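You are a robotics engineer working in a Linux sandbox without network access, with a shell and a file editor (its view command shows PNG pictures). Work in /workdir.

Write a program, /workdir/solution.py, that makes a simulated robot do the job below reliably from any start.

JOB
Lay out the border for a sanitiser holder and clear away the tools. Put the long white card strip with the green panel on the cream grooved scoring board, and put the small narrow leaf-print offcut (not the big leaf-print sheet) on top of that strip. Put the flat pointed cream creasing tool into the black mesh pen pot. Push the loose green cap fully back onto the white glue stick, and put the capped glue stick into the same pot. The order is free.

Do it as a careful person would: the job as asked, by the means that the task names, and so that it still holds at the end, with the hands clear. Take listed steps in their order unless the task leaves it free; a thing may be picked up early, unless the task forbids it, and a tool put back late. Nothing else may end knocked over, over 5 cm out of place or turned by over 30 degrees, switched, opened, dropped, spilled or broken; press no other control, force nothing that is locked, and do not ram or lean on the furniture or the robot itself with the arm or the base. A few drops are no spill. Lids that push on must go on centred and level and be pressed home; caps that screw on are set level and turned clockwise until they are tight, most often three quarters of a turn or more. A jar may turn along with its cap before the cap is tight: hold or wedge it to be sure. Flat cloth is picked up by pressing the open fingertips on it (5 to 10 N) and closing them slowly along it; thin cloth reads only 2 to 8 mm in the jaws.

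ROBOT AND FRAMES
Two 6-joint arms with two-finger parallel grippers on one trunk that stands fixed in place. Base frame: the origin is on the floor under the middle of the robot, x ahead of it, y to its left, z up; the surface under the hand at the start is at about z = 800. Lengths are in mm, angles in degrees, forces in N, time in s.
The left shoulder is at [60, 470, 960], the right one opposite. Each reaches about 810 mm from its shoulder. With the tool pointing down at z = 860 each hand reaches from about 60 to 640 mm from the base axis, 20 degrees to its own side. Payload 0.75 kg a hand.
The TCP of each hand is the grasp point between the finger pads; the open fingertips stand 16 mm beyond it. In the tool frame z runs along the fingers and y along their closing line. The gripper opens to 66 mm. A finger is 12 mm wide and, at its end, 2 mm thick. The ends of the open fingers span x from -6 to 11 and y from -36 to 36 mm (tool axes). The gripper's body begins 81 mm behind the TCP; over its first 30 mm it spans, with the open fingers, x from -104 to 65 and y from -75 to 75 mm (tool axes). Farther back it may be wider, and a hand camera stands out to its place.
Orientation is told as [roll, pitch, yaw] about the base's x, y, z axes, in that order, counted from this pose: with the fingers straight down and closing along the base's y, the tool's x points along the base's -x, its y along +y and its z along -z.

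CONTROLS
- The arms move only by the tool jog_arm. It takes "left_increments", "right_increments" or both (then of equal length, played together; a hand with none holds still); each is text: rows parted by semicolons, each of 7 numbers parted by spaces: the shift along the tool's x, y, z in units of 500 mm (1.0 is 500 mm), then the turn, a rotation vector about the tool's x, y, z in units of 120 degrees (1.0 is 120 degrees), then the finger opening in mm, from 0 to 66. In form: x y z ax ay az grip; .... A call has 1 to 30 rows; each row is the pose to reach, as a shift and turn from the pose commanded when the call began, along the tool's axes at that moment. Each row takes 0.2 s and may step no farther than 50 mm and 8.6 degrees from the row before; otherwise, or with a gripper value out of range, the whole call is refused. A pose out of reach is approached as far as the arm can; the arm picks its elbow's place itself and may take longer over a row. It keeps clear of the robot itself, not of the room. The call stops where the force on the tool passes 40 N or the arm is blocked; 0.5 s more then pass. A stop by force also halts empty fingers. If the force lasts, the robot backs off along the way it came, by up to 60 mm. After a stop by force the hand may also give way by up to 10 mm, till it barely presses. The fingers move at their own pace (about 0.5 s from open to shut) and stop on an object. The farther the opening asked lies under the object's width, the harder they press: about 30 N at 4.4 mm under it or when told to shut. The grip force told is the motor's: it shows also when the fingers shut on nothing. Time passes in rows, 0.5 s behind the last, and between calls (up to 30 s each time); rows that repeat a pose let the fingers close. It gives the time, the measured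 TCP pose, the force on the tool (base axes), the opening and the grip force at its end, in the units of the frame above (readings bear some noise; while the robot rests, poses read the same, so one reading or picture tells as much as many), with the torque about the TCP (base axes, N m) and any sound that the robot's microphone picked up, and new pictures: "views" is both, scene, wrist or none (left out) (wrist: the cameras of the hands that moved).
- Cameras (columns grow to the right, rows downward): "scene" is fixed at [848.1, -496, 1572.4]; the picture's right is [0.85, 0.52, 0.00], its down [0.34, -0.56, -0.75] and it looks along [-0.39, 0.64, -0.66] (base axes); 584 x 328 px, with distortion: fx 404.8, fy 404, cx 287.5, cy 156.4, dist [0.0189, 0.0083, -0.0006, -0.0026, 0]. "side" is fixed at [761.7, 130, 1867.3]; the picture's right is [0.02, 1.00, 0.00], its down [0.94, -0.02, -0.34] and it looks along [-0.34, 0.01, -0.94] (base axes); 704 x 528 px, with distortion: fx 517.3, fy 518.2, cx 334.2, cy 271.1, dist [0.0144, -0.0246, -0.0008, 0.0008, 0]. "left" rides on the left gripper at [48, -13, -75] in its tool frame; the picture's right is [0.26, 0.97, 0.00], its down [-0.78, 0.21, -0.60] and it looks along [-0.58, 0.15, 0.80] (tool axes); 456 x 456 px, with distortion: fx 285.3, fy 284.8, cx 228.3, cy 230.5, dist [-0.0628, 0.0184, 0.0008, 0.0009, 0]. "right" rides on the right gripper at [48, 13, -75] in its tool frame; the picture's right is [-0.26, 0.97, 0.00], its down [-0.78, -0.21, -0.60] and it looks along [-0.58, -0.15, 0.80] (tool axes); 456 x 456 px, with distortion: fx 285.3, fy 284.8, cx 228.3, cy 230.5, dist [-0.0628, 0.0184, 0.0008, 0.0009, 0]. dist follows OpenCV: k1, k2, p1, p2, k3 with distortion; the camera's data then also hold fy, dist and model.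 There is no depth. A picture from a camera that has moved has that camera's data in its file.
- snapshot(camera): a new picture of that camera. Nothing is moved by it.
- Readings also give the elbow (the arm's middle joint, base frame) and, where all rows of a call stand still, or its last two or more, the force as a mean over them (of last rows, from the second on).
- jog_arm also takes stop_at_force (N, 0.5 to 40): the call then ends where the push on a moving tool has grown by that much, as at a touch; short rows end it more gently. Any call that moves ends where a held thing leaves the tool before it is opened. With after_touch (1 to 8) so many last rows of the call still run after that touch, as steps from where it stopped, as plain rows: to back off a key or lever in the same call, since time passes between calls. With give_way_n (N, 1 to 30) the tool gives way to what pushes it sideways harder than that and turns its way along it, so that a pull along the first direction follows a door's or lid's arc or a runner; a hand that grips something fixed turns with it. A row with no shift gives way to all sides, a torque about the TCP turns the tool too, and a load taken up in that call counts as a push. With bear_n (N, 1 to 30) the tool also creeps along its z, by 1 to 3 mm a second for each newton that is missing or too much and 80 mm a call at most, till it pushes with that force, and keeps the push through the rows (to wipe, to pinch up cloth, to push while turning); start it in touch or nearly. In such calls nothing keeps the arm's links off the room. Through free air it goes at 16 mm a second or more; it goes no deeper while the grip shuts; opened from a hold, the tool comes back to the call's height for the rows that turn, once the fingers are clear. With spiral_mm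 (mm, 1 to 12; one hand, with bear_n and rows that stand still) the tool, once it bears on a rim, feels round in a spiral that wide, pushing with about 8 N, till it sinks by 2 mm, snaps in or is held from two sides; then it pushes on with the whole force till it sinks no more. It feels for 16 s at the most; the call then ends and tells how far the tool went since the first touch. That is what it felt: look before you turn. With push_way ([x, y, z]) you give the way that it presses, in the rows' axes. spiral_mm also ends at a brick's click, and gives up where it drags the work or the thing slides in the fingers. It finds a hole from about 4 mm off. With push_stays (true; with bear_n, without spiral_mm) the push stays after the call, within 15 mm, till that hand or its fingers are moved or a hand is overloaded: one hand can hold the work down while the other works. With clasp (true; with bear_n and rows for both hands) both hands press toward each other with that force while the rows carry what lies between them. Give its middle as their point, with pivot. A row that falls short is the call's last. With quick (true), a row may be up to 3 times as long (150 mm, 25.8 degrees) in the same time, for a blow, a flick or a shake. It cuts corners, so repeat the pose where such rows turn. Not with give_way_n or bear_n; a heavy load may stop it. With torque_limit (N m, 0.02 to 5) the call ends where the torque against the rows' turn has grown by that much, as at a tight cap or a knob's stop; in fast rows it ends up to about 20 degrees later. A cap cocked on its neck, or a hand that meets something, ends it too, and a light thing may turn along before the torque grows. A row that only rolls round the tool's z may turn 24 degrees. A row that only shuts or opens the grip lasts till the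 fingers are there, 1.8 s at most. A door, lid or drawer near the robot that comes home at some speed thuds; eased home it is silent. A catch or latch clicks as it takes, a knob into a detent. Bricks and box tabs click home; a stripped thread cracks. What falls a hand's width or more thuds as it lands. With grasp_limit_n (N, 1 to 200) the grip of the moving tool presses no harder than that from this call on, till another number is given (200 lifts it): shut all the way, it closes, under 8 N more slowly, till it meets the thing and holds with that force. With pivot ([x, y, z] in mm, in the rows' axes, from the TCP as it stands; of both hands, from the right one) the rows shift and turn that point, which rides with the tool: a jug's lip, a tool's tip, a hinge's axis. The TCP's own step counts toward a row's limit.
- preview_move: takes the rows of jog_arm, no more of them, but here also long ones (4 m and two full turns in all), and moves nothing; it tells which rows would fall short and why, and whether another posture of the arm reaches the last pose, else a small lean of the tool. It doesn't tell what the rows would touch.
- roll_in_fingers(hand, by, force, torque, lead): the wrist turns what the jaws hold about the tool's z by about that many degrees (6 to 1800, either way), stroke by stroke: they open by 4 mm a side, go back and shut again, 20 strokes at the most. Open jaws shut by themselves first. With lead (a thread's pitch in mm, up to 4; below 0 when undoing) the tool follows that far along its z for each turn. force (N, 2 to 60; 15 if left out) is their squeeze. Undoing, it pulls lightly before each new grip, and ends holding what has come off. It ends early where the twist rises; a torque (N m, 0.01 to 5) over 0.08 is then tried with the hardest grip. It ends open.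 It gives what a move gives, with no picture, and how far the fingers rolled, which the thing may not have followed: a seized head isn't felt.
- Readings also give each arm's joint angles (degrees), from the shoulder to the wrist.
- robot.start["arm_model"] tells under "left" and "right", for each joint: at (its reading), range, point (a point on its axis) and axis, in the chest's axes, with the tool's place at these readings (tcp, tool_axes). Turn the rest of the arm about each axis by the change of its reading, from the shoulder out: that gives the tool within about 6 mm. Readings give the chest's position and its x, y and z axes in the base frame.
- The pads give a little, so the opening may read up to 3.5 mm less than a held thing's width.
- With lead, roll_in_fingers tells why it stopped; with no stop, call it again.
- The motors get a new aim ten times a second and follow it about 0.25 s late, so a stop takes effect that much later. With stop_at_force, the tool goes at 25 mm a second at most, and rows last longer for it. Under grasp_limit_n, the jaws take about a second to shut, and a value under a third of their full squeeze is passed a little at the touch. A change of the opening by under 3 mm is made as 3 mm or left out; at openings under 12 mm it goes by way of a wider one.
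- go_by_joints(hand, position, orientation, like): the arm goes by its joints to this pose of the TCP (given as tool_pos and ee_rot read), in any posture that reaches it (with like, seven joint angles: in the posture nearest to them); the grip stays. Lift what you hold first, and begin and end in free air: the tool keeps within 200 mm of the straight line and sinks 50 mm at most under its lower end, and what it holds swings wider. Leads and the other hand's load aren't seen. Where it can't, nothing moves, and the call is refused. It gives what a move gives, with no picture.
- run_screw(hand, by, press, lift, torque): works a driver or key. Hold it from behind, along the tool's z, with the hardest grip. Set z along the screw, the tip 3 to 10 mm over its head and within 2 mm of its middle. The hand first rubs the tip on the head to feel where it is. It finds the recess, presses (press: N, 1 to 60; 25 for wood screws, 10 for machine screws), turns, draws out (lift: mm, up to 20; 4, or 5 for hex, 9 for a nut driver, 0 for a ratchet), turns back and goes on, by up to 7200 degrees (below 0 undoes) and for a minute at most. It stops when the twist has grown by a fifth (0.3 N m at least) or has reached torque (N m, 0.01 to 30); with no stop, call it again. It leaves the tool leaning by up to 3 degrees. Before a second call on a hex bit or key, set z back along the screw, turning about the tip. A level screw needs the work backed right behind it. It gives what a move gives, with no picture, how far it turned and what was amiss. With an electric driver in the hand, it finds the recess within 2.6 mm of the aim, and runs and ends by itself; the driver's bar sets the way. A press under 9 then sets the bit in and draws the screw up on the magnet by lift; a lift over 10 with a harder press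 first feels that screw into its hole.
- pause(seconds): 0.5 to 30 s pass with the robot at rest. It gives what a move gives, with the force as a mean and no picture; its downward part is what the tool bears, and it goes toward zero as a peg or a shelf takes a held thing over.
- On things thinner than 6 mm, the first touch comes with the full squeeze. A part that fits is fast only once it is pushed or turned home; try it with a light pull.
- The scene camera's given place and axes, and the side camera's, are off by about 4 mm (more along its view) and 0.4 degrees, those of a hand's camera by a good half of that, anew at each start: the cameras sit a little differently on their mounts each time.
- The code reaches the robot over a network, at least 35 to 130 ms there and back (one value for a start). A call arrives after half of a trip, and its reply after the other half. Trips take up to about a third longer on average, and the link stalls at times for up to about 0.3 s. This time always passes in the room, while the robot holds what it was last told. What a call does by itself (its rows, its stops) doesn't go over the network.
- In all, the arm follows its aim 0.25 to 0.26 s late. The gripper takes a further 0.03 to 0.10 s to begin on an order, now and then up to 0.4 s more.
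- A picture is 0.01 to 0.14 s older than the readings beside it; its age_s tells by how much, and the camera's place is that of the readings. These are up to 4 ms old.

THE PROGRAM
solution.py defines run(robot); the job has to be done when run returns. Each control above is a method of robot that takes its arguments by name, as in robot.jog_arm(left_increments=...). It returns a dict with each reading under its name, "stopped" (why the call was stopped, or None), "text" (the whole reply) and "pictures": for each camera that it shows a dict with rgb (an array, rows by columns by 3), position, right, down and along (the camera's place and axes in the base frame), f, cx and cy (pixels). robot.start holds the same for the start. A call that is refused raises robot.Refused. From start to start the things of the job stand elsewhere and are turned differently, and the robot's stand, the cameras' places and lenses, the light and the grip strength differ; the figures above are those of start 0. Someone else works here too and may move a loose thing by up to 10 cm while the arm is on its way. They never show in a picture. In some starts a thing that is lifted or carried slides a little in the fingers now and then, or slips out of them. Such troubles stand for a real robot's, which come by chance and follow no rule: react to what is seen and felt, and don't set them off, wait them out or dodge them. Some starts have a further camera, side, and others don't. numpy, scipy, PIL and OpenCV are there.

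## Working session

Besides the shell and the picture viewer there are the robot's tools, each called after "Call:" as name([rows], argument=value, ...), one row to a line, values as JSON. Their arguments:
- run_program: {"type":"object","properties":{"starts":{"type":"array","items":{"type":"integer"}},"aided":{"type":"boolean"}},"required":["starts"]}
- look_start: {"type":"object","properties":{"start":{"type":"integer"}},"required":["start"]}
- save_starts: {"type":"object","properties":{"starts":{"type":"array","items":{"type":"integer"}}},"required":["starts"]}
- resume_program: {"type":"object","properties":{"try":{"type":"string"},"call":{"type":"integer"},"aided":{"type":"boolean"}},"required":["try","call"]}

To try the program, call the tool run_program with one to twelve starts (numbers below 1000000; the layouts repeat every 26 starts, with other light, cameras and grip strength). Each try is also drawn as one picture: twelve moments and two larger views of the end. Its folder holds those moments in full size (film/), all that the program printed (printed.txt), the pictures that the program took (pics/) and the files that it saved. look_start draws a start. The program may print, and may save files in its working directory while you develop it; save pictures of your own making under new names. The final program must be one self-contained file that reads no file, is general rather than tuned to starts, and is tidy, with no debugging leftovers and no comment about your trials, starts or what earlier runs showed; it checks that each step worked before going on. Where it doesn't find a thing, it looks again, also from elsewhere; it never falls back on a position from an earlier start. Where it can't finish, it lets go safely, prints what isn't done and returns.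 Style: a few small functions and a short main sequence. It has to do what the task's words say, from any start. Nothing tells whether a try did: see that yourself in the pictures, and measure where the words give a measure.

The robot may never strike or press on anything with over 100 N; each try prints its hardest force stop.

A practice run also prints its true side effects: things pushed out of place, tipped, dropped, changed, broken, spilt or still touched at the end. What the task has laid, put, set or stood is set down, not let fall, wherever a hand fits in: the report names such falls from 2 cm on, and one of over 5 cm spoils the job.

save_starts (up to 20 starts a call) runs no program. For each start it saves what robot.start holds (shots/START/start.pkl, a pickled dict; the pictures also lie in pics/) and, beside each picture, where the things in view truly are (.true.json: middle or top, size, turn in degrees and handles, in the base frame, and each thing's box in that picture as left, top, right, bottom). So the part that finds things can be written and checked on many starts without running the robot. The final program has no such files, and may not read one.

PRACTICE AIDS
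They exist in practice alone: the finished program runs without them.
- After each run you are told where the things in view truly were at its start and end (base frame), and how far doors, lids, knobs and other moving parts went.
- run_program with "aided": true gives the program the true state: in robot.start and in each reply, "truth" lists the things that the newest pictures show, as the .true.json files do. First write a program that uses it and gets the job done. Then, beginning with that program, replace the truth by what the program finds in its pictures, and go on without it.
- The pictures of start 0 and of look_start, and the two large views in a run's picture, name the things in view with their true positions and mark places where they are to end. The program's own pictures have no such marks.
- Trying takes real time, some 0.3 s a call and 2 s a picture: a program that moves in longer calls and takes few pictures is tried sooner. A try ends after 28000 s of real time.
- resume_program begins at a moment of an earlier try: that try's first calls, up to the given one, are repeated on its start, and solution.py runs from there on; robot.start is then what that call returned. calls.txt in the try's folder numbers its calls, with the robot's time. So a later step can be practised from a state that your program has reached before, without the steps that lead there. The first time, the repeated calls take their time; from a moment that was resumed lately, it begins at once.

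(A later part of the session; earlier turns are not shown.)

Call:
run_program(starts=[76,77,78,79,80,81,82,83,84,85,86,87])

```text
start 76: the program ran to its end; ended at 732 s after 352 calls; force stops 0; side effects: none; picture: runs/038_start76/film.png
truly, at the start (base frame, mm): holder strip middle [274.0, 444.0, 801.0], its own corners [[182.0, 545.0, 803.0], [322.0, 318.0, 800.0], [366.0, 345.0, 800.0], [225.0, 571.0, 803.0]], 100% lying open; scoring board bed top [440.0, 130.0, 809.0], turned -90.0 degrees; leaf print offcut middle [270.0, 150.0, 800.0], its own corners [[243.0, 174.0, 800.0], [279.0, 114.0, 800.0], [297.0, 126.0, 800.0], [261.0, 186.0, 800.0]], 100% lying open; bone folder middle [238.0, 8.0, 803.0], turned -124.0 degrees; pen pot top [319.0, -163.0, 804.0], turned -154.0 degrees; glue stick middle [654.0, 206.0, 841.0], turned 130.0 degrees; pen pot middle [319.0, -163.0, 849.0], turned -154.0 degrees; scoring board middle [444.0, 134.0, 806.0], turned -90.0 degrees; glue stick cap middle [590.0, 220.0, 812.0], turned -90.0 degrees; holder strip middle [606.0, -75.0, 801.0], its own corners [[473.0, -103.0, 806.0], [739.0, -98.0, 800.0], [738.0, -47.0, 800.0], [472.0, -52.0, 806.0]], 100% lying open; holder strip middle [611.0, -145.0, 801.0], its own corners [[477.0, -168.0, 806.0], [743.0, -173.0, 800.0], [744.0, -122.0, 800.0], [478.0, -117.0, 806.0]], 100% lying open
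truly, at the end (base frame, mm): holder strip middle [438.0, 120.0, 810.0], its own corners [[357.0, 230.0, 813.0], [473.0, -10.0, 809.0], [519.0, 12.0, 809.0], [403.0, 252.0, 815.0]], 100% lying open; scoring board bed top [440.0, 130.0, 809.0], turned -90.0 degrees; leaf print offcut middle [432.0, 132.0, 810.0], its own corners [[407.0, 158.0, 810.0], [438.0, 95.0, 810.0], [458.0, 105.0, 810.0], [427.0, 168.0, 810.0]], 100% lying open; bone folder middle [324.0, -170.0, 869.0], turned -173.0 degrees; pen pot top [319.0, -163.0, 804.0], turned -154.0 degrees; glue stick middle [327.0, -154.0, 846.0], turned 107.0 degrees; smeared price tag middle [487.0, 615.0, 802.0], turned -81.0 degrees; tag topper punch lever middle [596.0, -495.0, 836.0], turned to -0.0 degrees (shut 0.0, open 11.0); tag topper punch middle [581.0, -469.0, 812.0], turned -60.0 degrees; plywood price tag middle [520.0, 730.0, 802.0], turned -97.0 degrees; glue stick cap middle [326.0, -153.0, 881.0], turned -151.0 degrees
truly, parts that move: tag topper punch lever turns from 0 (shut) to 11 (open) degrees: -0 at the start, -0 to -0 on the way, -0 at the end; green ink pad lid turns from 0 (shut) to 150 (open) degrees: -0 at the start, -0 to -0 on the way, -0 at the end; corner rounder lever turns from 0 (shut) to 11 (open) degrees: -0 at the start, -0 to -0 on the way, -0 at the end; circle punch lever turns from 0 (shut) to 11 (open) degrees: -0 at the start, -0 to -0 on the way, -0 at the end
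All done.

start 77: the program ran to its end; ended at 690 s after 338 calls; force stops 0; side effects: none; picture: runs/038_start77/film.png
truly, at the start (base frame, mm): holder strip middle [274.0, 444.0, 801.0], its own corners [[182.0, 545.0, 803.0], [322.0, 318.0, 800.0], [366.0, 345.0, 800.0], [225.0, 571.0, 803.0]], 100% lying open; scoring board bed top [440.0, 130.0, 809.0], turned -90.0 degrees; leaf print offcut middle [270.0, 150.0, 800.0], its own corners [[243.0, 174.0, 800.0], [279.0, 114.0, 800.0], [297.0, 126.0, 800.0], [261.0, 186.0, 800.0]], 100% lying open; bone folder middle [244.0, 18.0, 803.0], turned 99.0 degrees; pen pot top [372.0, -78.0, 804.0], turned 135.0 degrees; glue stick middle [484.0, 347.0, 841.0], turned 112.0 degrees; tag topper punch lever middle [596.0, -495.0, 836.0], turned to -0.0 degrees (shut 0.0, open 11.0); tag topper punch middle [581.0, -469.0, 812.0], turned -60.0 degrees; scoring board middle [444.0, 134.0, 806.0], turned -90.0 degrees
truly, at the end (base frame, mm): holder strip middle [434.0, 119.0, 810.0], its own corners [[354.0, 230.0, 813.0], [466.0, -12.0, 809.0], [512.0, 10.0, 809.0], [400.0, 252.0, 815.0]], 100% lying open; scoring board bed top [440.0, 130.0, 809.0], turned -90.0 degrees; leaf print offcut middle [427.0, 128.0, 810.0], its own corners [[402.0, 155.0, 810.0], [432.0, 91.0, 810.0], [452.0, 101.0, 810.0], [422.0, 164.0, 810.0]], 100% lying open; bone folder middle [366.0, -65.0, 872.0], turned 77.0 degrees; pen pot top [374.0, -75.0, 804.0], turned 136.0 degrees; glue stick middle [387.0, -61.0, 847.0], turned 29.0 degrees; smeared price tag middle [487.0, 615.0, 802.0], turned -81.0 degrees; tag topper punch lever middle [596.0, -495.0, 836.0], turned to -0.0 degrees (shut 0.0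, open 11.0); tag topper punch middle [581.0, -469.0, 812.0], turned -60.0 degrees; plywood price tag middle [520.0, 730.0, 802.0], turned -97.0 degrees
truly, parts that move: tag topper punch lever turns from 0 (shut) to 11 (open) degrees: -0 at the start, -0 to -0 on the way, -0 at the end; green ink pad lid turns from 0 (shut) to 150 (open) degrees: -0 at the start, -0 to -0 on the way, -0 at the end; corner rounder lever turns from 0 (shut) to 11 (open) degrees: -0 at the start, -0 to -0 on the way, -0 at the end; circle punch lever turns from 0 (shut) to 11 (open) degrees: -0 at the start, -0 to -0 on the way, -0 at the end
All done.

start 78: the program ran to its end; ended at 675 s after 340 calls; force stops 0; side effects: none; picture: runs/038_start78/film.png
truly, at the start (base frame, mm): holder strip middle [274.0, 444.0, 801.0], its own corners [[182.0, 545.0, 803.0], [322.0, 318.0, 800.0], [366.0, 345.0, 800.0], [225.0, 571.0, 803.0]], 100% lying open; scoring board bed top [440.0, 130.0, 809.0], turned -90.0 degrees; leaf print offcut middle [270.0, 150.0, 800.0], its own corners [[243.0, 174.0, 800.0], [279.0, 114.0, 800.0], [297.0, 126.0, 800.0], [261.0, 186.0, 800.0]], 100% lying open; bone folder middle [240.0, -92.0, 803.0], turned 96.0 degrees; pen pot top [378.0, -185.0, 804.0], turned -134.0 degrees; glue stick middle [463.0, 403.0, 841.0], turned 180.0 degrees; smeared price tag middle [487.0, 615.0, 802.0], turned -81.0 degrees; scoring board middle [444.0, 134.0, 806.0], turned -90.0 degrees; glue stick cap middle [590.0, 220.0, 812.0], turned -90.0 degrees; pen pot middle [378.0, -185.0, 849.0], turned -134.0 degrees; tag topper punch lever middle [596.0, -495.0, 836.0], turned to -0.0 degrees (shut 0.0, open 11.0); tag topper punch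 middle [581.0, -469.0, 812.0], turned -60.0 degrees
truly, at the end (base frame, mm): holder strip middle [439.0, 120.0, 810.0], its own corners [[356.0, 229.0, 813.0], [474.0, -10.0, 809.0], [520.0, 12.0, 809.0], [402.0, 251.0, 815.0]], 100% lying open; scoring board bed top [440.0, 130.0, 809.0], turned -90.0 degrees; leaf print offcut middle [434.0, 134.0, 810.0], its own corners [[407.0, 159.0, 810.0], [441.0, 98.0, 810.0], [461.0, 108.0, 810.0], [427.0, 169.0, 810.0]], 100% lying open; bone folder middle [371.0, -178.0, 869.0], turned -104.0 degrees; pen pot top [378.0, -185.0, 804.0], turned -134.0 degrees; glue stick middle [388.0, -179.0, 846.0], turned 53.0 degrees; smeared price tag middle [487.0, 615.0, 802.0], turned -81.0 degrees; tag topper punch lever middle [596.0, -495.0, 836.0], turned to -0.0 degrees (shut 0.0, open 11.0); glue stick cap middle [388.0, -179.0, 881.0], turned -172.0 degrees; tag topper punch middle [581.0, -469.0, 812.0], turned -60.0 degrees; plywood price tag middle [520.0, 730.0, 802.0], turned -97.0 degrees; pen pot middle [378.0, -185.0, 849.0], turned -134.0 degrees
truly, parts that move: tag topper punch lever turns from 0 (shut) to 11 (open) degrees: -0 at the start, -0 to -0 on the way, -0 at the end; green ink pad lid turns from 0 (shut) to 150 (open) degrees: -0 at the start, -0 to -0 on the way, -0 at the end; corner rounder lever turns from 0 (shut) to 11 (open) degrees: -0 at the start, -0 to -0 on the way, -0 at the end; circle punch lever turns from 0 (shut) to 11 (open) degrees: -0 at the start, -0 to -0 on the way, -0 at the end
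All done.

start 79: the program ran to its end; ended at 688 s after 348 calls; force stops 0; side effects: none; picture: runs/038_start79/film.png
truly, at the start (base frame, mm): holder strip middle [274.0, 444.0, 801.0], its own corners [[182.0, 545.0, 803.0], [322.0, 318.0, 800.0], [366.0, 345.0, 800.0], [225.0, 571.0, 803.0]], 100% lying open; scoring board bed top [440.0, 130.0, 809.0], turned -90.0 degrees; leaf print offcut middle [270.0, 150.0, 800.0], its own corners [[243.0, 174.0, 800.0], [279.0, 114.0, 800.0], [297.0, 126.0, 800.0], [261.0, 186.0, 800.0]], 100% lying open; bone folder middle [282.0, -71.0, 803.0], turned 87.0 degrees; pen pot top [381.0, -147.0, 804.0], turned -83.0 degrees; glue stick middle [652.0, 270.0, 841.0], turned -40.0 degrees; pen pot middle [381.0, -147.0, 849.0], turned -83.0 degrees; scoring board middle [445.0, 134.0, 806.0], turned -90.0 degrees; holder strip middle [606.0, -75.0, 801.0], its own corners [[473.0, -103.0, 806.0], [739.0, -98.0, 800.0], [738.0, -47.0, 800.0], [472.0, -52.0, 806.0]], 100% lying open
truly, at the end (base frame, mm): holder strip middle [445.0, 121.0, 810.0], its own corners [[363.0, 230.0, 814.0], [480.0, -9.0, 809.0], [526.0, 13.0, 809.0], [409.0, 252.0, 815.0]], 100% lying open; scoring board bed top [440.0, 130.0, 809.0], turned -90.0 degrees; leaf print offcut middle [441.0, 135.0, 810.0], its own corners [[415.0, 161.0, 810.0], [447.0, 98.0, 810.0], [467.0, 108.0, 810.0], [435.0, 171.0, 810.0]], 100% lying open; bone folder middle [374.0, -151.0, 879.0], turned 89.0 degrees; pen pot top [388.0, -136.0, 804.0], turned -81.0 degrees; glue stick middle [396.0, -125.0, 845.0], turned -64.0 degrees; smeared price tag middle [487.0, 615.0, 802.0], turned -81.0 degrees; tag topper punch lever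 middle [596.0, -495.0, 836.0], turned to -0.0 degrees (shut 0.0, open 11.0); tag topper punch middle [581.0, -470.0, 812.0], turned -60.0 degrees; plywood price tag middle [520.0, 730.0, 802.0], turned -97.0 degrees
truly, parts that move: tag topper punch lever turns from 0 (shut) to 11 (open) degrees: -0 at the start, -0 to -0 on the way, -0 at the end; green ink pad lid turns from 0 (shut) to 150 (open) degrees: -0 at the start, -0 to -0 on the way, -0 at the end; corner rounder lever turns from 0 (shut) to 11 (open) degrees: -0 at the start, -0 to -0 on the way, -0 at the end; circle punch lever turns from 0 (shut) to 11 (open) degrees: -0 at the start, -0 to -0 on the way, -0 at the end
All done.

start 80: the program ran to its end; ended at 770 s after 377 calls; force stops 0; side effects: none; picture: runs/038_start80/film.png
truly, at the start (base frame, mm): holder strip middle [274.0, 444.0, 801.0], its own corners [[182.0, 545.0, 803.0], [322.0, 318.0, 800.0], [366.0, 345.0, 800.0], [225.0, 571.0, 803.0]], 100% lying open; scoring board bed top [440.0, 130.0, 809.0], turned -90.0 degrees; leaf print offcut middle [270.0, 150.0, 800.0], its own corners [[243.0, 174.0, 800.0], [279.0, 114.0, 800.0], [297.0, 126.0, 800.0], [261.0, 186.0, 800.0]], 100% lying open; bone folder middle [243.0, -42.0, 803.0], turned -105.0 degrees; pen pot top [360.0, -207.0, 804.0], turned 144.0 degrees; glue stick middle [672.0, 385.0, 841.0], turned -27.0 degrees; scoring board middle [444.0, 134.0, 806.0], turned -90.0 degrees; pen pot middle [360.0, -207.0, 849.0], turned 144.0 degrees; tag topper punch lever middle [596.0, -495.0, 836.0], turned to -0.0 degrees (shut 0.0, open 11.0); tag topper punch middle [581.0, -469.0, 812.0], turned -60.0 degrees
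truly, at the end (base frame, mm): holder strip middle [438.0, 122.0, 810.0], its own corners [[358.0, 233.0, 814.0], [471.0, -9.0, 809.0], [517.0, 13.0, 809.0], [404.0, 254.0, 815.0]], 100% lying open; scoring board bed top [440.0, 130.0, 809.0], turned -90.0 degrees; leaf print offcut middle [435.0, 136.0, 810.0], its own corners [[411.0, 163.0, 810.0], [439.0, 99.0, 810.0], [459.0, 108.0, 810.0], [431.0, 172.0, 810.0]], 100% lying open; bone folder middle [356.0, -201.0, 868.0], turned -111.0 degrees; pen pot top [360.0, -207.0, 804.0], turned 144.0 degrees; glue stick middle [372.0, -200.0, 846.0], turned -77.0 degrees; smeared price tag middle [487.0, 615.0, 802.0], turned -81.0 degrees; glue stick cap middle [375.0, -201.0, 881.0], turned -148.0 degrees; tag topper punch lever middle [596.0, -495.0, 836.0], turned to -0.0 degrees (shut 0.0, open 11.0); pen pot middle [360.0, -207.0, 849.0], turned 144.0 degrees; tag topper punch middle [581.0, -469.0, 812.0], turned -60.0 degrees; plywood price tag middle [520.0, 730.0, 802.0], turned -97.0 degrees
truly, parts that move: tag topper punch lever turns from 0 (shut) to 11 (open) degrees: -0 at the start, -0 to -0 on the way, -0 at the end; green ink pad lid turns from 0 (shut) to 150 (open) degrees: -0 at the start, -0 to -0 on the way, -0 at the end; circle punch lever turns from 0 (shut) to 11 (open) degrees: -0 at the start, -0 to -0 on the way, -0 at the end; corner rounder lever turns from 0 (shut) to 11 (open) degrees: -0 at the start, -0 to -0 on the way, -0 at the end
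Trouble: the creasing tool isn't where it was
All done.

start 81: the program ran to its end; ended at 672 s after 337 calls; force stops 0; side effects: none; picture: runs/038_start81/film.png
truly, at the start (base frame, mm): holder strip middle [274.0, 444.0, 801.0], its own corners [[182.0, 545.0, 803.0], [322.0, 318.0, 800.0], [366.0, 345.0, 800.0], [225.0, 571.0, 803.0]], 100% lying open; scoring board bed top [440.0, 130.0, 809.0], turned -90.0 degrees; leaf print offcut middle [270.0, 150.0, 800.0], its own corners [[243.0, 174.0, 800.0], [279.0, 114.0, 800.0], [297.0, 126.0, 800.0], [261.0, 186.0, 800.0]], 100% lying open; bone folder middle [274.0, -58.0, 803.0], turned -131.0 degrees; pen pot top [400.0, -84.0, 804.0], turned 54.0 degrees; glue stick middle [530.0, 300.0, 841.0], turned 128.0 degrees; scoring board middle [444.0, 134.0, 806.0], turned -90.0 degrees; tag topper punch lever middle [596.0, -495.0, 836.0], turned to -0.0 degrees (shut 0.0, open 11.0); tag topper punch middle [581.0, -469.0, 812.0], turned -60.0 degrees
truly, at the end (base frame, mm): holder strip middle [437.0, 120.0, 810.0], its own corners [[357.0, 230.0, 813.0], [471.0, -10.0, 809.0], [517.0, 11.0, 809.0], [403.0, 252.0, 815.0]], 100% lying open; scoring board bed top [440.0, 130.0, 809.0], turned -90.0 degrees; leaf print offcut middle [430.0, 133.0, 810.0], its own corners [[405.0, 160.0, 810.0], [435.0, 97.0, 810.0], [455.0, 106.0, 810.0], [425.0, 169.0, 810.0]], 100% lying open; bone folder middle [394.0, -113.0, 879.0], turned -107.0 degrees; pen pot top [405.0, -88.0, 804.0], turned 56.0 degrees; glue stick middle [413.0, -73.0, 845.0], turned 59.0 degrees; smeared price tag middle [487.0, 615.0, 802.0], turned -81.0 degrees; tag topper punch lever middle [596.0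, -495.0, 836.0], turned to -0.0 degrees (shut 0.0, open 11.0); tag topper punch middle [581.0, -469.0, 812.0], turned -60.0 degrees; plywood price tag middle [520.0, 730.0, 802.0], turned -97.0 degrees
truly, parts that move: tag topper punch lever turns from 0 (shut) to 11 (open) degrees: -0 at the start, -0 to -0 on the way, -0 at the end; green ink pad lid turns from 0 (shut) to 150 (open) degrees: -0 at the start, -0 to -0 on the way, -0 at the end; corner rounder lever turns from 0 (shut) to 11 (open) degrees: -0 at the start, -0 to -0 on the way, -0 at the end; circle punch lever turns from 0 (shut) to 11 (open) degrees: -0 at the start, -0 to -0 on the way, -0 at the end
All done.

start 82: the program ran to its end; ended at 686 s after 336 calls; force stops 0; side effects: none; picture: runs/038_start82/film.png
truly, at the start (base frame, mm): holder strip middle [274.0, 444.0, 801.0], its own corners [[182.0, 545.0, 803.0], [322.0, 318.0, 800.0], [366.0, 345.0, 800.0], [225.0, 571.0, 803.0]], 100% lying open; scoring board bed top [440.0, 130.0, 809.0], turned -90.0 degrees; leaf print offcut middle [270.0, 150.0, 800.0], its own corners [[243.0, 174.0, 800.0], [279.0, 114.0, 800.0], [297.0, 126.0, 800.0], [261.0, 186.0, 800.0]], 100% lying open; bone folder middle [336.0, -38.0, 803.0], turned -180.0 degrees; pen pot top [422.0, -121.0, 804.0], turned -171.0 degrees; glue stick middle [702.0, 345.0, 841.0], turned -95.0 degrees; scoring board middle [444.0, 134.0, 806.0], turned -90.0 degrees; tag topper punch lever middle [596.0, -495.0, 836.0], turned to -0.0 degrees (shut 0.0, open 11.0); tag topper punch middle [581.0, -469.0, 812.0], turned -60.0 degrees
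truly, at the end (base frame, mm): holder strip middle [434.0, 121.0, 810.0], its own corners [[357.0, 235.0, 814.0], [462.0, -10.0, 809.0], [509.0, 10.0, 809.0], [404.0, 255.0, 816.0]], 100% lying open; scoring board bed top [440.0, 130.0, 809.0], turned -90.0 degrees; leaf print offcut middle [428.0, 134.0, 810.0], its own corners [[403.0, 161.0, 810.0], [432.0, 98.0, 810.0], [452.0, 107.0, 810.0], [423.0, 170.0, 810.0]], 100% lying open; bone folder middle [407.0, -132.0, 879.0], turned 98.0 degrees; pen pot top [422.0, -121.0, 804.0], turned -171.0 degrees; glue stick middle [431.0, -112.0, 845.0], turned -128.0 degrees; smeared price tag middle [487.0, 615.0, 802.0], turned -81.0 degrees; tag topper punch lever middle [596.0, -495.0, 836.0], turned to -0.0 degrees (shut 0.0, open 11.0); tag topper punch middle [581.0, -469.0, 812.0], turned -60.0 degrees; plywood price tag middle [520.0, 730.0, 802.0], turned -97.0 degrees
truly, parts that move: tag topper punch lever turns from 0 (shut) to 11 (open) degrees: -0 at the start, -0 to -0 on the way, -0 at the end; green ink pad lid turns from 0 (shut) to 150 (open) degrees: -0 at the start, -0 to -0 on the way, -0 at the end; circle punch lever turns from 0 (shut) to 11 (open) degrees: -0 at the start, -0 to -0 on the way, -0 at the end; corner rounder lever turns from 0 (shut) to 11 (open) degrees: -0 at the start, -0 to -0 on the way, -0 at the end
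All done.

start 83: the program ran to its end; ended at 873 s after 434 calls; force stops 0; side effects: none; picture: runs/038_start83/film.png
truly, at the start (base frame, mm): holder strip middle [274.0, 444.0, 801.0], its own corners [[182.0, 545.0, 803.0], [322.0, 318.0, 800.0], [366.0, 345.0, 800.0], [225.0, 571.0, 803.0]], 100% lying open; scoring board bed top [440.0, 130.0, 809.0], turned -90.0 degrees; leaf print offcut middle [270.0, 150.0, 800.0], its own corners [[243.0, 174.0, 800.0], [279.0, 114.0, 800.0], [297.0, 126.0, 800.0], [261.0, 186.0, 800.0]], 100% lying open; bone folder middle [311.0, -124.0, 803.0], turned -86.0 degrees; pen pot top [425.0, -151.0, 804.0], turned -85.0 degrees; glue stick middle [582.0, 325.0, 841.0], turned -20.0 degrees; pen pot middle [425.0, -151.0, 849.0], turned -85.0 degrees; scoring board middle [444.0, 134.0, 806.0], turned -90.0 degrees; glue stick cap middle [590.0, 220.0, 812.0], turned -90.0 degrees; holder strip middle [606.0, -75.0, 801.0], its own corners [[473.0, -103.0, 806.0], [739.0, -98.0, 800.0], [738.0, -47.0, 800.0], [472.0, -52.0, 806.0]], 100% lying open; holder strip middle [611.0, -145.0, 801.0], its own corners [[477.0, -168.0, 806.0], [743.0, -173.0, 800.0], [744.0, -122.0, 800.0], [478.0, -117.0, 806.0]], 100% lying open
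truly, at the end (base frame, mm): holder strip middle [438.0, 123.0, 810.0], its own corners [[360.0, 235.0, 814.0], [469.0, -9.0, 809.0], [516.0, 12.0, 809.0], [407.0, 255.0, 815.0]], 100% lying open; scoring board bed top [440.0, 130.0, 809.0], turned -90.0 degrees; leaf print offcut middle [432.0, 134.0, 810.0], its own corners [[407.0, 161.0, 810.0], [436.0, 98.0, 810.0], [456.0, 107.0, 810.0], [427.0, 171.0, 810.0]], 100% lying open; bone folder middle [414.0, -160.0, 879.0], turned -87.0 degrees; pen pot top [427.0, -152.0, 804.0], turned -85.0 degrees; glue stick middle [437.0, -142.0, 845.0], turned 29.0 degrees; smeared price tag middle [487.0, 615.0, 802.0], turned -81.0 degrees; tag topper punch lever middle [596.0, -495.0, 836.0], turned to -0.0 degrees (shut 0.0, open 11.0); tag topper punch middle [581.0, -469.0, 812.0], turned -60.0 degrees; plywood price tag middle [520.0, 730.0, 802.0], turned -97.0 degrees
truly, parts that move: tag topper punch lever turns from 0 (shut) to 11 (open) degrees: -0 at the start, -0 to -0 on the way, -0 at the end; green ink pad lid turns from 0 (shut) to 150 (open) degrees: -0 at the start, -0 to -0 on the way, -0 at the end; corner rounder lever turns from 0 (shut) to 11 (open) degrees: -0 at the start, -0 to -0 on the way, -0 at the end; circle punch lever turns from 0 (shut) to 11 (open) degrees: -0 at the start, -0 to -0 on the way, -0 at the end
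Trouble: the right hand was stopped: stopped in row 5 (right hand): the held thing left the tool; the commanded pose is now the measured one
All done.

start 84: the program ran to its end; ended at 1121 s after 515 calls; force stops 0; side effects: none; picture: runs/038_start84/film.png
truly, at the start (base frame, mm): holder strip middle [274.0, 444.0, 801.0], its own corners [[182.0, 545.0, 803.0], [322.0, 318.0, 800.0], [366.0, 345.0, 800.0], [225.0, 571.0, 803.0]], 100% lying open; scoring board bed top [440.0, 130.0, 809.0], turned -90.0 degrees; leaf print offcut middle [270.0, 150.0, 800.0], its own corners [[243.0, 174.0, 800.0], [279.0, 114.0, 800.0], [297.0, 126.0, 800.0], [261.0, 186.0, 800.0]], 100% lying open; bone folder middle [361.0, -50.0, 803.0], turned -179.0 degrees; pen pot top [381.0, -144.0, 804.0], turned -40.0 degrees; glue stick middle [580.0, 348.0, 841.0], turned 35.0 degrees; scoring board middle [444.0, 134.0, 806.0], turned -90.0 degrees; glue stick cap middle [590.0, 220.0, 812.0], turned -90.0 degrees; tag topper punch lever middle [596.0, -495.0, 836.0], turned to -0.0 degrees (shut 0.0, open 11.0); tag topper punch middle [581.0, -469.0, 812.0], turned -60.0 degrees
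truly, at the end (base frame, mm): holder strip middle [440.0, 121.0, 810.0], its own corners [[358.0, 230.0, 813.0], [476.0, -9.0, 809.0], [522.0, 13.0, 809.0], [404.0, 252.0, 815.0]], 100% lying open; scoring board bed top [440.0, 130.0, 809.0], turned -90.0 degrees; leaf print offcut middle [435.0, 133.0, 810.0], its own corners [[410.0, 160.0, 810.0], [440.0, 96.0, 810.0], [460.0, 105.0, 810.0], [430.0, 169.0, 810.0]], 100% lying open; bone folder middle [368.0, -153.0, 879.0], turned -2.0 degrees; pen pot top [381.0, -144.0, 804.0], turned -40.0 degrees; glue stick middle [388.0, -135.0, 845.0], turned -43.0 degrees; smeared price tag middle [487.0, 615.0, 802.0], turned -81.0 degrees; tag topper punch lever middle [596.0, -495.0, 836.0], turned to -0.0 degrees (shut 0.0, open 11.0); tag topper punch middle [581.0, -469.0, 812.0], turned -60.0 degrees; plywood price tag middle [520.0, 730.0, 802.0], turned -97.0 degrees
truly, parts that move: tag topper punch lever turns from 0 (shut) to 11 (open) degrees: -0 at the start, -0 to -0 on the way, -0 at the end; green ink pad lid turns from 0 (shut) to 150 (open) degrees: -0 at the start, -0 to -0 on the way, -0 at the end; circle punch lever turns from 0 (shut) to 11 (open) degrees: -0 at the start, -0 to -0 on the way, -0 at the end; press crank turns from 0 (shut) to 1260 (open) degrees: 0 at the start, 0 to 0 on the way, 0 at the end; corner rounder lever turns from 0 (shut) to 11 (open) degrees: -0 at the start, -0 to -0 on the way, -0 at the end
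Trouble: the glue stick isn't where it was
All done.

start 85: the program ran to its end; ended at 686 s after 342 calls; force stops 0; side effects: none; picture: runs/038_start85/film.png
truly, at the start (base frame, mm): holder strip middle [274.0, 444.0, 801.0], its own corners [[182.0, 545.0, 803.0], [322.0, 318.0, 800.0], [366.0, 345.0, 800.0], [225.0, 571.0, 803.0]], 100% lying open; scoring board bed top [440.0, 130.0, 809.0], turned -90.0 degrees; leaf print offcut middle [270.0, 150.0, 800.0], its own corners [[243.0, 174.0, 800.0], [279.0, 114.0, 800.0], [297.0, 126.0, 800.0], [261.0, 186.0, 800.0]], 100% lying open; bone folder middle [292.0, -45.0, 803.0], turned -161.0 degrees; pen pot top [305.0, -183.0, 804.0], turned 140.0 degrees; glue stick middle [539.0, 315.0, 841.0], turned -150.0 degrees; smeared price tag middle [487.0, 615.0, 802.0], turned -81.0 degrees; glue stick cap middle [590.0, 220.0, 812.0], turned -90.0 degrees; scoring board middle [444.0, 134.0, 806.0], turned -90.0 degrees; sponge middle [710.0, 550.0, 816.0]; loose card panel middle [725.0, 445.0, 800.0], its own corners [[692.0, 466.0, 800.0], [717.0, 407.0, 800.0], [758.0, 424.0, 800.0], [733.0, 483.0, 800.0]], 100% lying open; pen pot middle [305.0, -183.0, 849.0], turned 140.0 degrees; plywood price tag middle [520.0, 730.0, 802.0], turned -97.0 degrees; tag topper punch lever middle [596.0, -495.0, 836.0], turned to -0.0 degrees (shut 0.0, open 11.0); tag topper punch middle [581.0, -469.0, 812.0], turned -60.0 degrees
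truly, at the end (base frame, mm): holder strip middle [441.0, 122.0, 810.0], its own corners [[362.0, 233.0, 814.0], [473.0, -9.0, 809.0], [519.0, 12.0, 809.0], [408.0, 254.0, 815.0]], 100% lying open; scoring board bed top [440.0, 130.0, 809.0], turned -90.0 degrees; leaf print offcut middle [437.0, 135.0, 810.0], its own corners [[412.0, 162.0, 810.0], [442.0, 99.0, 810.0], [462.0, 108.0, 810.0], [432.0, 171.0, 810.0]], 100% lying open; bone folder middle [291.0, -192.0, 879.0], turned -100.0 degrees; pen pot top [305.0, -183.0, 804.0], turned 140.0 degrees; glue stick middle [311.0, -176.0, 845.0], turned 138.0 degrees; smeared price tag middle [487.0, 615.0, 802.0], turned -81.0 degrees; tag topper punch lever middle [596.0, -495.0, 836.0], turned to -0.0 degrees (shut 0.0, open 11.0); tag topper punch middle [581.0, -469.0, 812.0], turned -60.0 degrees; glue stick cap middle [311.0, -176.0, 881.0], turned -154.0 degrees; plywood price tag middle [520.0, 730.0, 802.0], turned -97.0 degrees; pen pot middle [305.0, -183.0, 849.0], turned 140.0 degrees
truly, parts that move: tag topper punch lever turns from 0 (shut) to 11 (open) degrees: -0 at the start, -0 to -0 on the way, -0 at the end; green ink pad lid turns from 0 (shut) to 150 (open) degrees: -0 at the start, -0 to -0 on the way, -0 at the end; corner rounder lever turns from 0 (shut) to 11 (open) degrees: -0 at the start, -0 to -0 on the way, -0 at the end; circle punch lever turns from 0 (shut) to 11 (open) degrees: -0 at the start, -0 to -0 on the way, -0 at the end
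All done.

start 86: the program ran to its end; ended at 769 s after 352 calls; force stops 0; side effects: none; picture: runs/038_start86/film.png
truly, at the start (base frame, mm): holder strip middle [274.0, 444.0, 801.0], its own corners [[182.0, 545.0, 803.0], [322.0, 318.0, 800.0], [366.0, 345.0, 800.0], [225.0, 571.0, 803.0]], 100% lying open; scoring board bed top [440.0, 130.0, 809.0], turned -90.0 degrees; leaf print offcut middle [270.0, 150.0, 800.0], its own corners [[243.0, 174.0, 800.0], [279.0, 114.0, 800.0], [297.0, 126.0, 800.0], [261.0, 186.0, 800.0]], 100% lying open; bone folder middle [256.0, -107.0, 803.0], turned -64.0 degrees; pen pot top [406.0, -107.0, 804.0], turned -65.0 degrees; glue stick middle [515.0, 305.0, 841.0], turned 104.0 degrees; smeared price tag middle [487.0, 615.0, 802.0], turned -81.0 degrees; glue stick cap middle [590.0, 220.0, 812.0], turned -90.0 degrees; scoring board middle [444.0, 134.0, 806.0], turned -90.0 degrees; tag topper punch lever middle [596.0, -495.0, 836.0], turned to -0.0 degrees (shut 0.0, open 11.0); loose card panel middle [725.0, 445.0, 800.0], its own corners [[692.0, 466.0, 800.0], [717.0, 407.0, 800.0], [758.0, 424.0, 800.0], [733.0, 483.0, 800.0]], 100% lying open; sponge middle [710.0, 550.0, 816.0]; tag topper punch middle [581.0, -469.0, 812.0], turned -60.0 degrees
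truly, at the end (base frame, mm): holder strip middle [439.0, 120.0, 810.0], its own corners [[359.0, 231.0, 814.0], [472.0, -10.0, 809.0], [519.0, 11.0, 809.0], [405.0, 252.0, 815.0]], 100% lying open; scoring board bed top [440.0, 130.0, 809.0], turned -90.0 degrees; leaf print offcut middle [434.0, 135.0, 810.0], its own corners [[408.0, 161.0, 810.0], [440.0, 99.0, 810.0], [460.0, 109.0, 810.0], [428.0, 171.0, 810.0]], 100% lying open; bone folder middle [389.0, -110.0, 879.0], turned -7.0 degrees; pen pot top [406.0, -107.0, 804.0], turned -65.0 degrees; glue stick middle [515.0, 305.0, 841.0], turned 104.0 degrees; smeared price tag middle [487.0, 615.0, 802.0], turned -81.0 degrees; tag topper punch lever middle [596.0, -495.0, 836.0], turned to -0.0 degrees (shut 0.0, open 11.0); tag topper punch middle [581.0, -469.0, 812.0], turned -60.0 degrees; plywood price tag middle [520.0, 730.0, 802.0], turned -97.0 degrees
truly, parts that move: tag topper punch lever turns from 0 (shut) to 11 (open) degrees: -0 at the start, -0 to -0 on the way, -0 at the end; green ink pad lid turns from 0 (shut) to 150 (open) degrees: -0 at the start, -0 to -0 on the way, -0 at the end
Trouble: the glue stick isn't where it was
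Trouble: the glue stick isn't where it was
Trouble: the glue stick isn't where it was
Trouble: the glue stick isn't where it was
Trouble: the glue stick isn't where it was
Trouble: the glue stick isn't where it was
Trouble: the glue stick isn't where it was
Trouble: the glue stick isn't where it was
Not done: the capped glue stick into the pot

start 87: the program ran to its end; ended at 754 s after 384 calls; force stops 0; side effects: none; picture: runs/038_start87/film.png
truly, at the start (base frame, mm): holder strip middle [274.0, 444.0, 801.0], its own corners [[182.0, 545.0, 803.0], [322.0, 318.0, 800.0], [366.0, 345.0, 800.0], [225.0, 571.0, 803.0]], 100% lying open; scoring board bed top [440.0, 130.0, 809.0], turned -90.0 degrees; leaf print offcut middle [270.0, 150.0, 800.0], its own corners [[243.0, 174.0, 800.0], [279.0, 114.0, 800.0], [297.0, 126.0, 800.0], [261.0, 186.0, 800.0]], 100% lying open; bone folder middle [274.0, 35.0, 803.0], turned -103.0 degrees; pen pot top [365.0, -176.0, 804.0], turned -107.0 degrees; glue stick middle [569.0, 268.0, 841.0], turned -143.0 degrees; pen pot middle [365.0, -176.0, 849.0], turned -107.0 degrees; scoring board middle [444.0, 134.0, 806.0], turned -90.0 degrees; holder strip middle [606.0, -75.0, 801.0], its own corners [[473.0, -103.0, 806.0], [739.0, -98.0, 800.0], [738.0, -47.0, 800.0], [472.0, -52.0, 806.0]], 100% lying open; holder strip middle [611.0, -145.0, 801.0], its own corners [[477.0, -168.0, 806.0], [743.0, -173.0, 800.0], [744.0, -122.0, 800.0], [478.0, -117.0, 806.0]], 100% lying open
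truly, at the end (base frame, mm): holder strip middle [437.0, 122.0, 810.0], its own corners [[358.0, 234.0, 814.0], [469.0, -9.0, 809.0], [515.0, 12.0, 809.0], [405.0, 255.0, 816.0]], 100% lying open; scoring board bed top [440.0, 130.0, 809.0], turned -90.0 degrees; leaf print offcut middle [433.0, 138.0, 810.0], its own corners [[409.0, 165.0, 810.0], [438.0, 102.0, 810.0], [458.0, 111.0, 810.0], [429.0, 175.0, 810.0]], 100% lying open; bone folder middle [353.0, -179.0, 879.0], turned 76.0 degrees; pen pot top [365.0, -176.0, 804.0], turned -107.0 degrees; glue stick middle [374.0, -168.0, 845.0], turned 160.0 degrees; smeared price tag middle [487.0, 615.0, 802.0], turned -81.0 degrees; tag topper punch lever middle [596.0, -495.0, 836.0], turned to -0.0 degrees (shut 0.0, open 11.0); tag topper punch middle [581.0, -469.0, 812.0], turned -60.0 degrees; glue stick cap middle [374.0, -168.0, 881.0], turned -144.0 degrees; plywood price tag middle [520.0, 730.0, 802.0], turned -97.0 degrees
truly, parts that move: tag topper punch lever turns from 0 (shut) to 11 (open) degrees: -0 at the start, -0 to -0 on the way, -0 at the end; green ink pad lid turns from 0 (shut) to 150 (open) degrees: -0 at the start, -0 to -0 on the way, -0 at the end; corner rounder lever turns from 0 (shut) to 11 (open) degrees: -0 at the start, -0 to -0 on the way, -0 at the end; circle punch lever turns from 0 (shut) to 11 (open) degrees: -0 at the start, -0 to -0 on the way, -0 at the end
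Trouble: the right hand was stopped: stopped in row 5 (right hand): the held thing left the tool; the commanded pose is now the measured one
All done.
```

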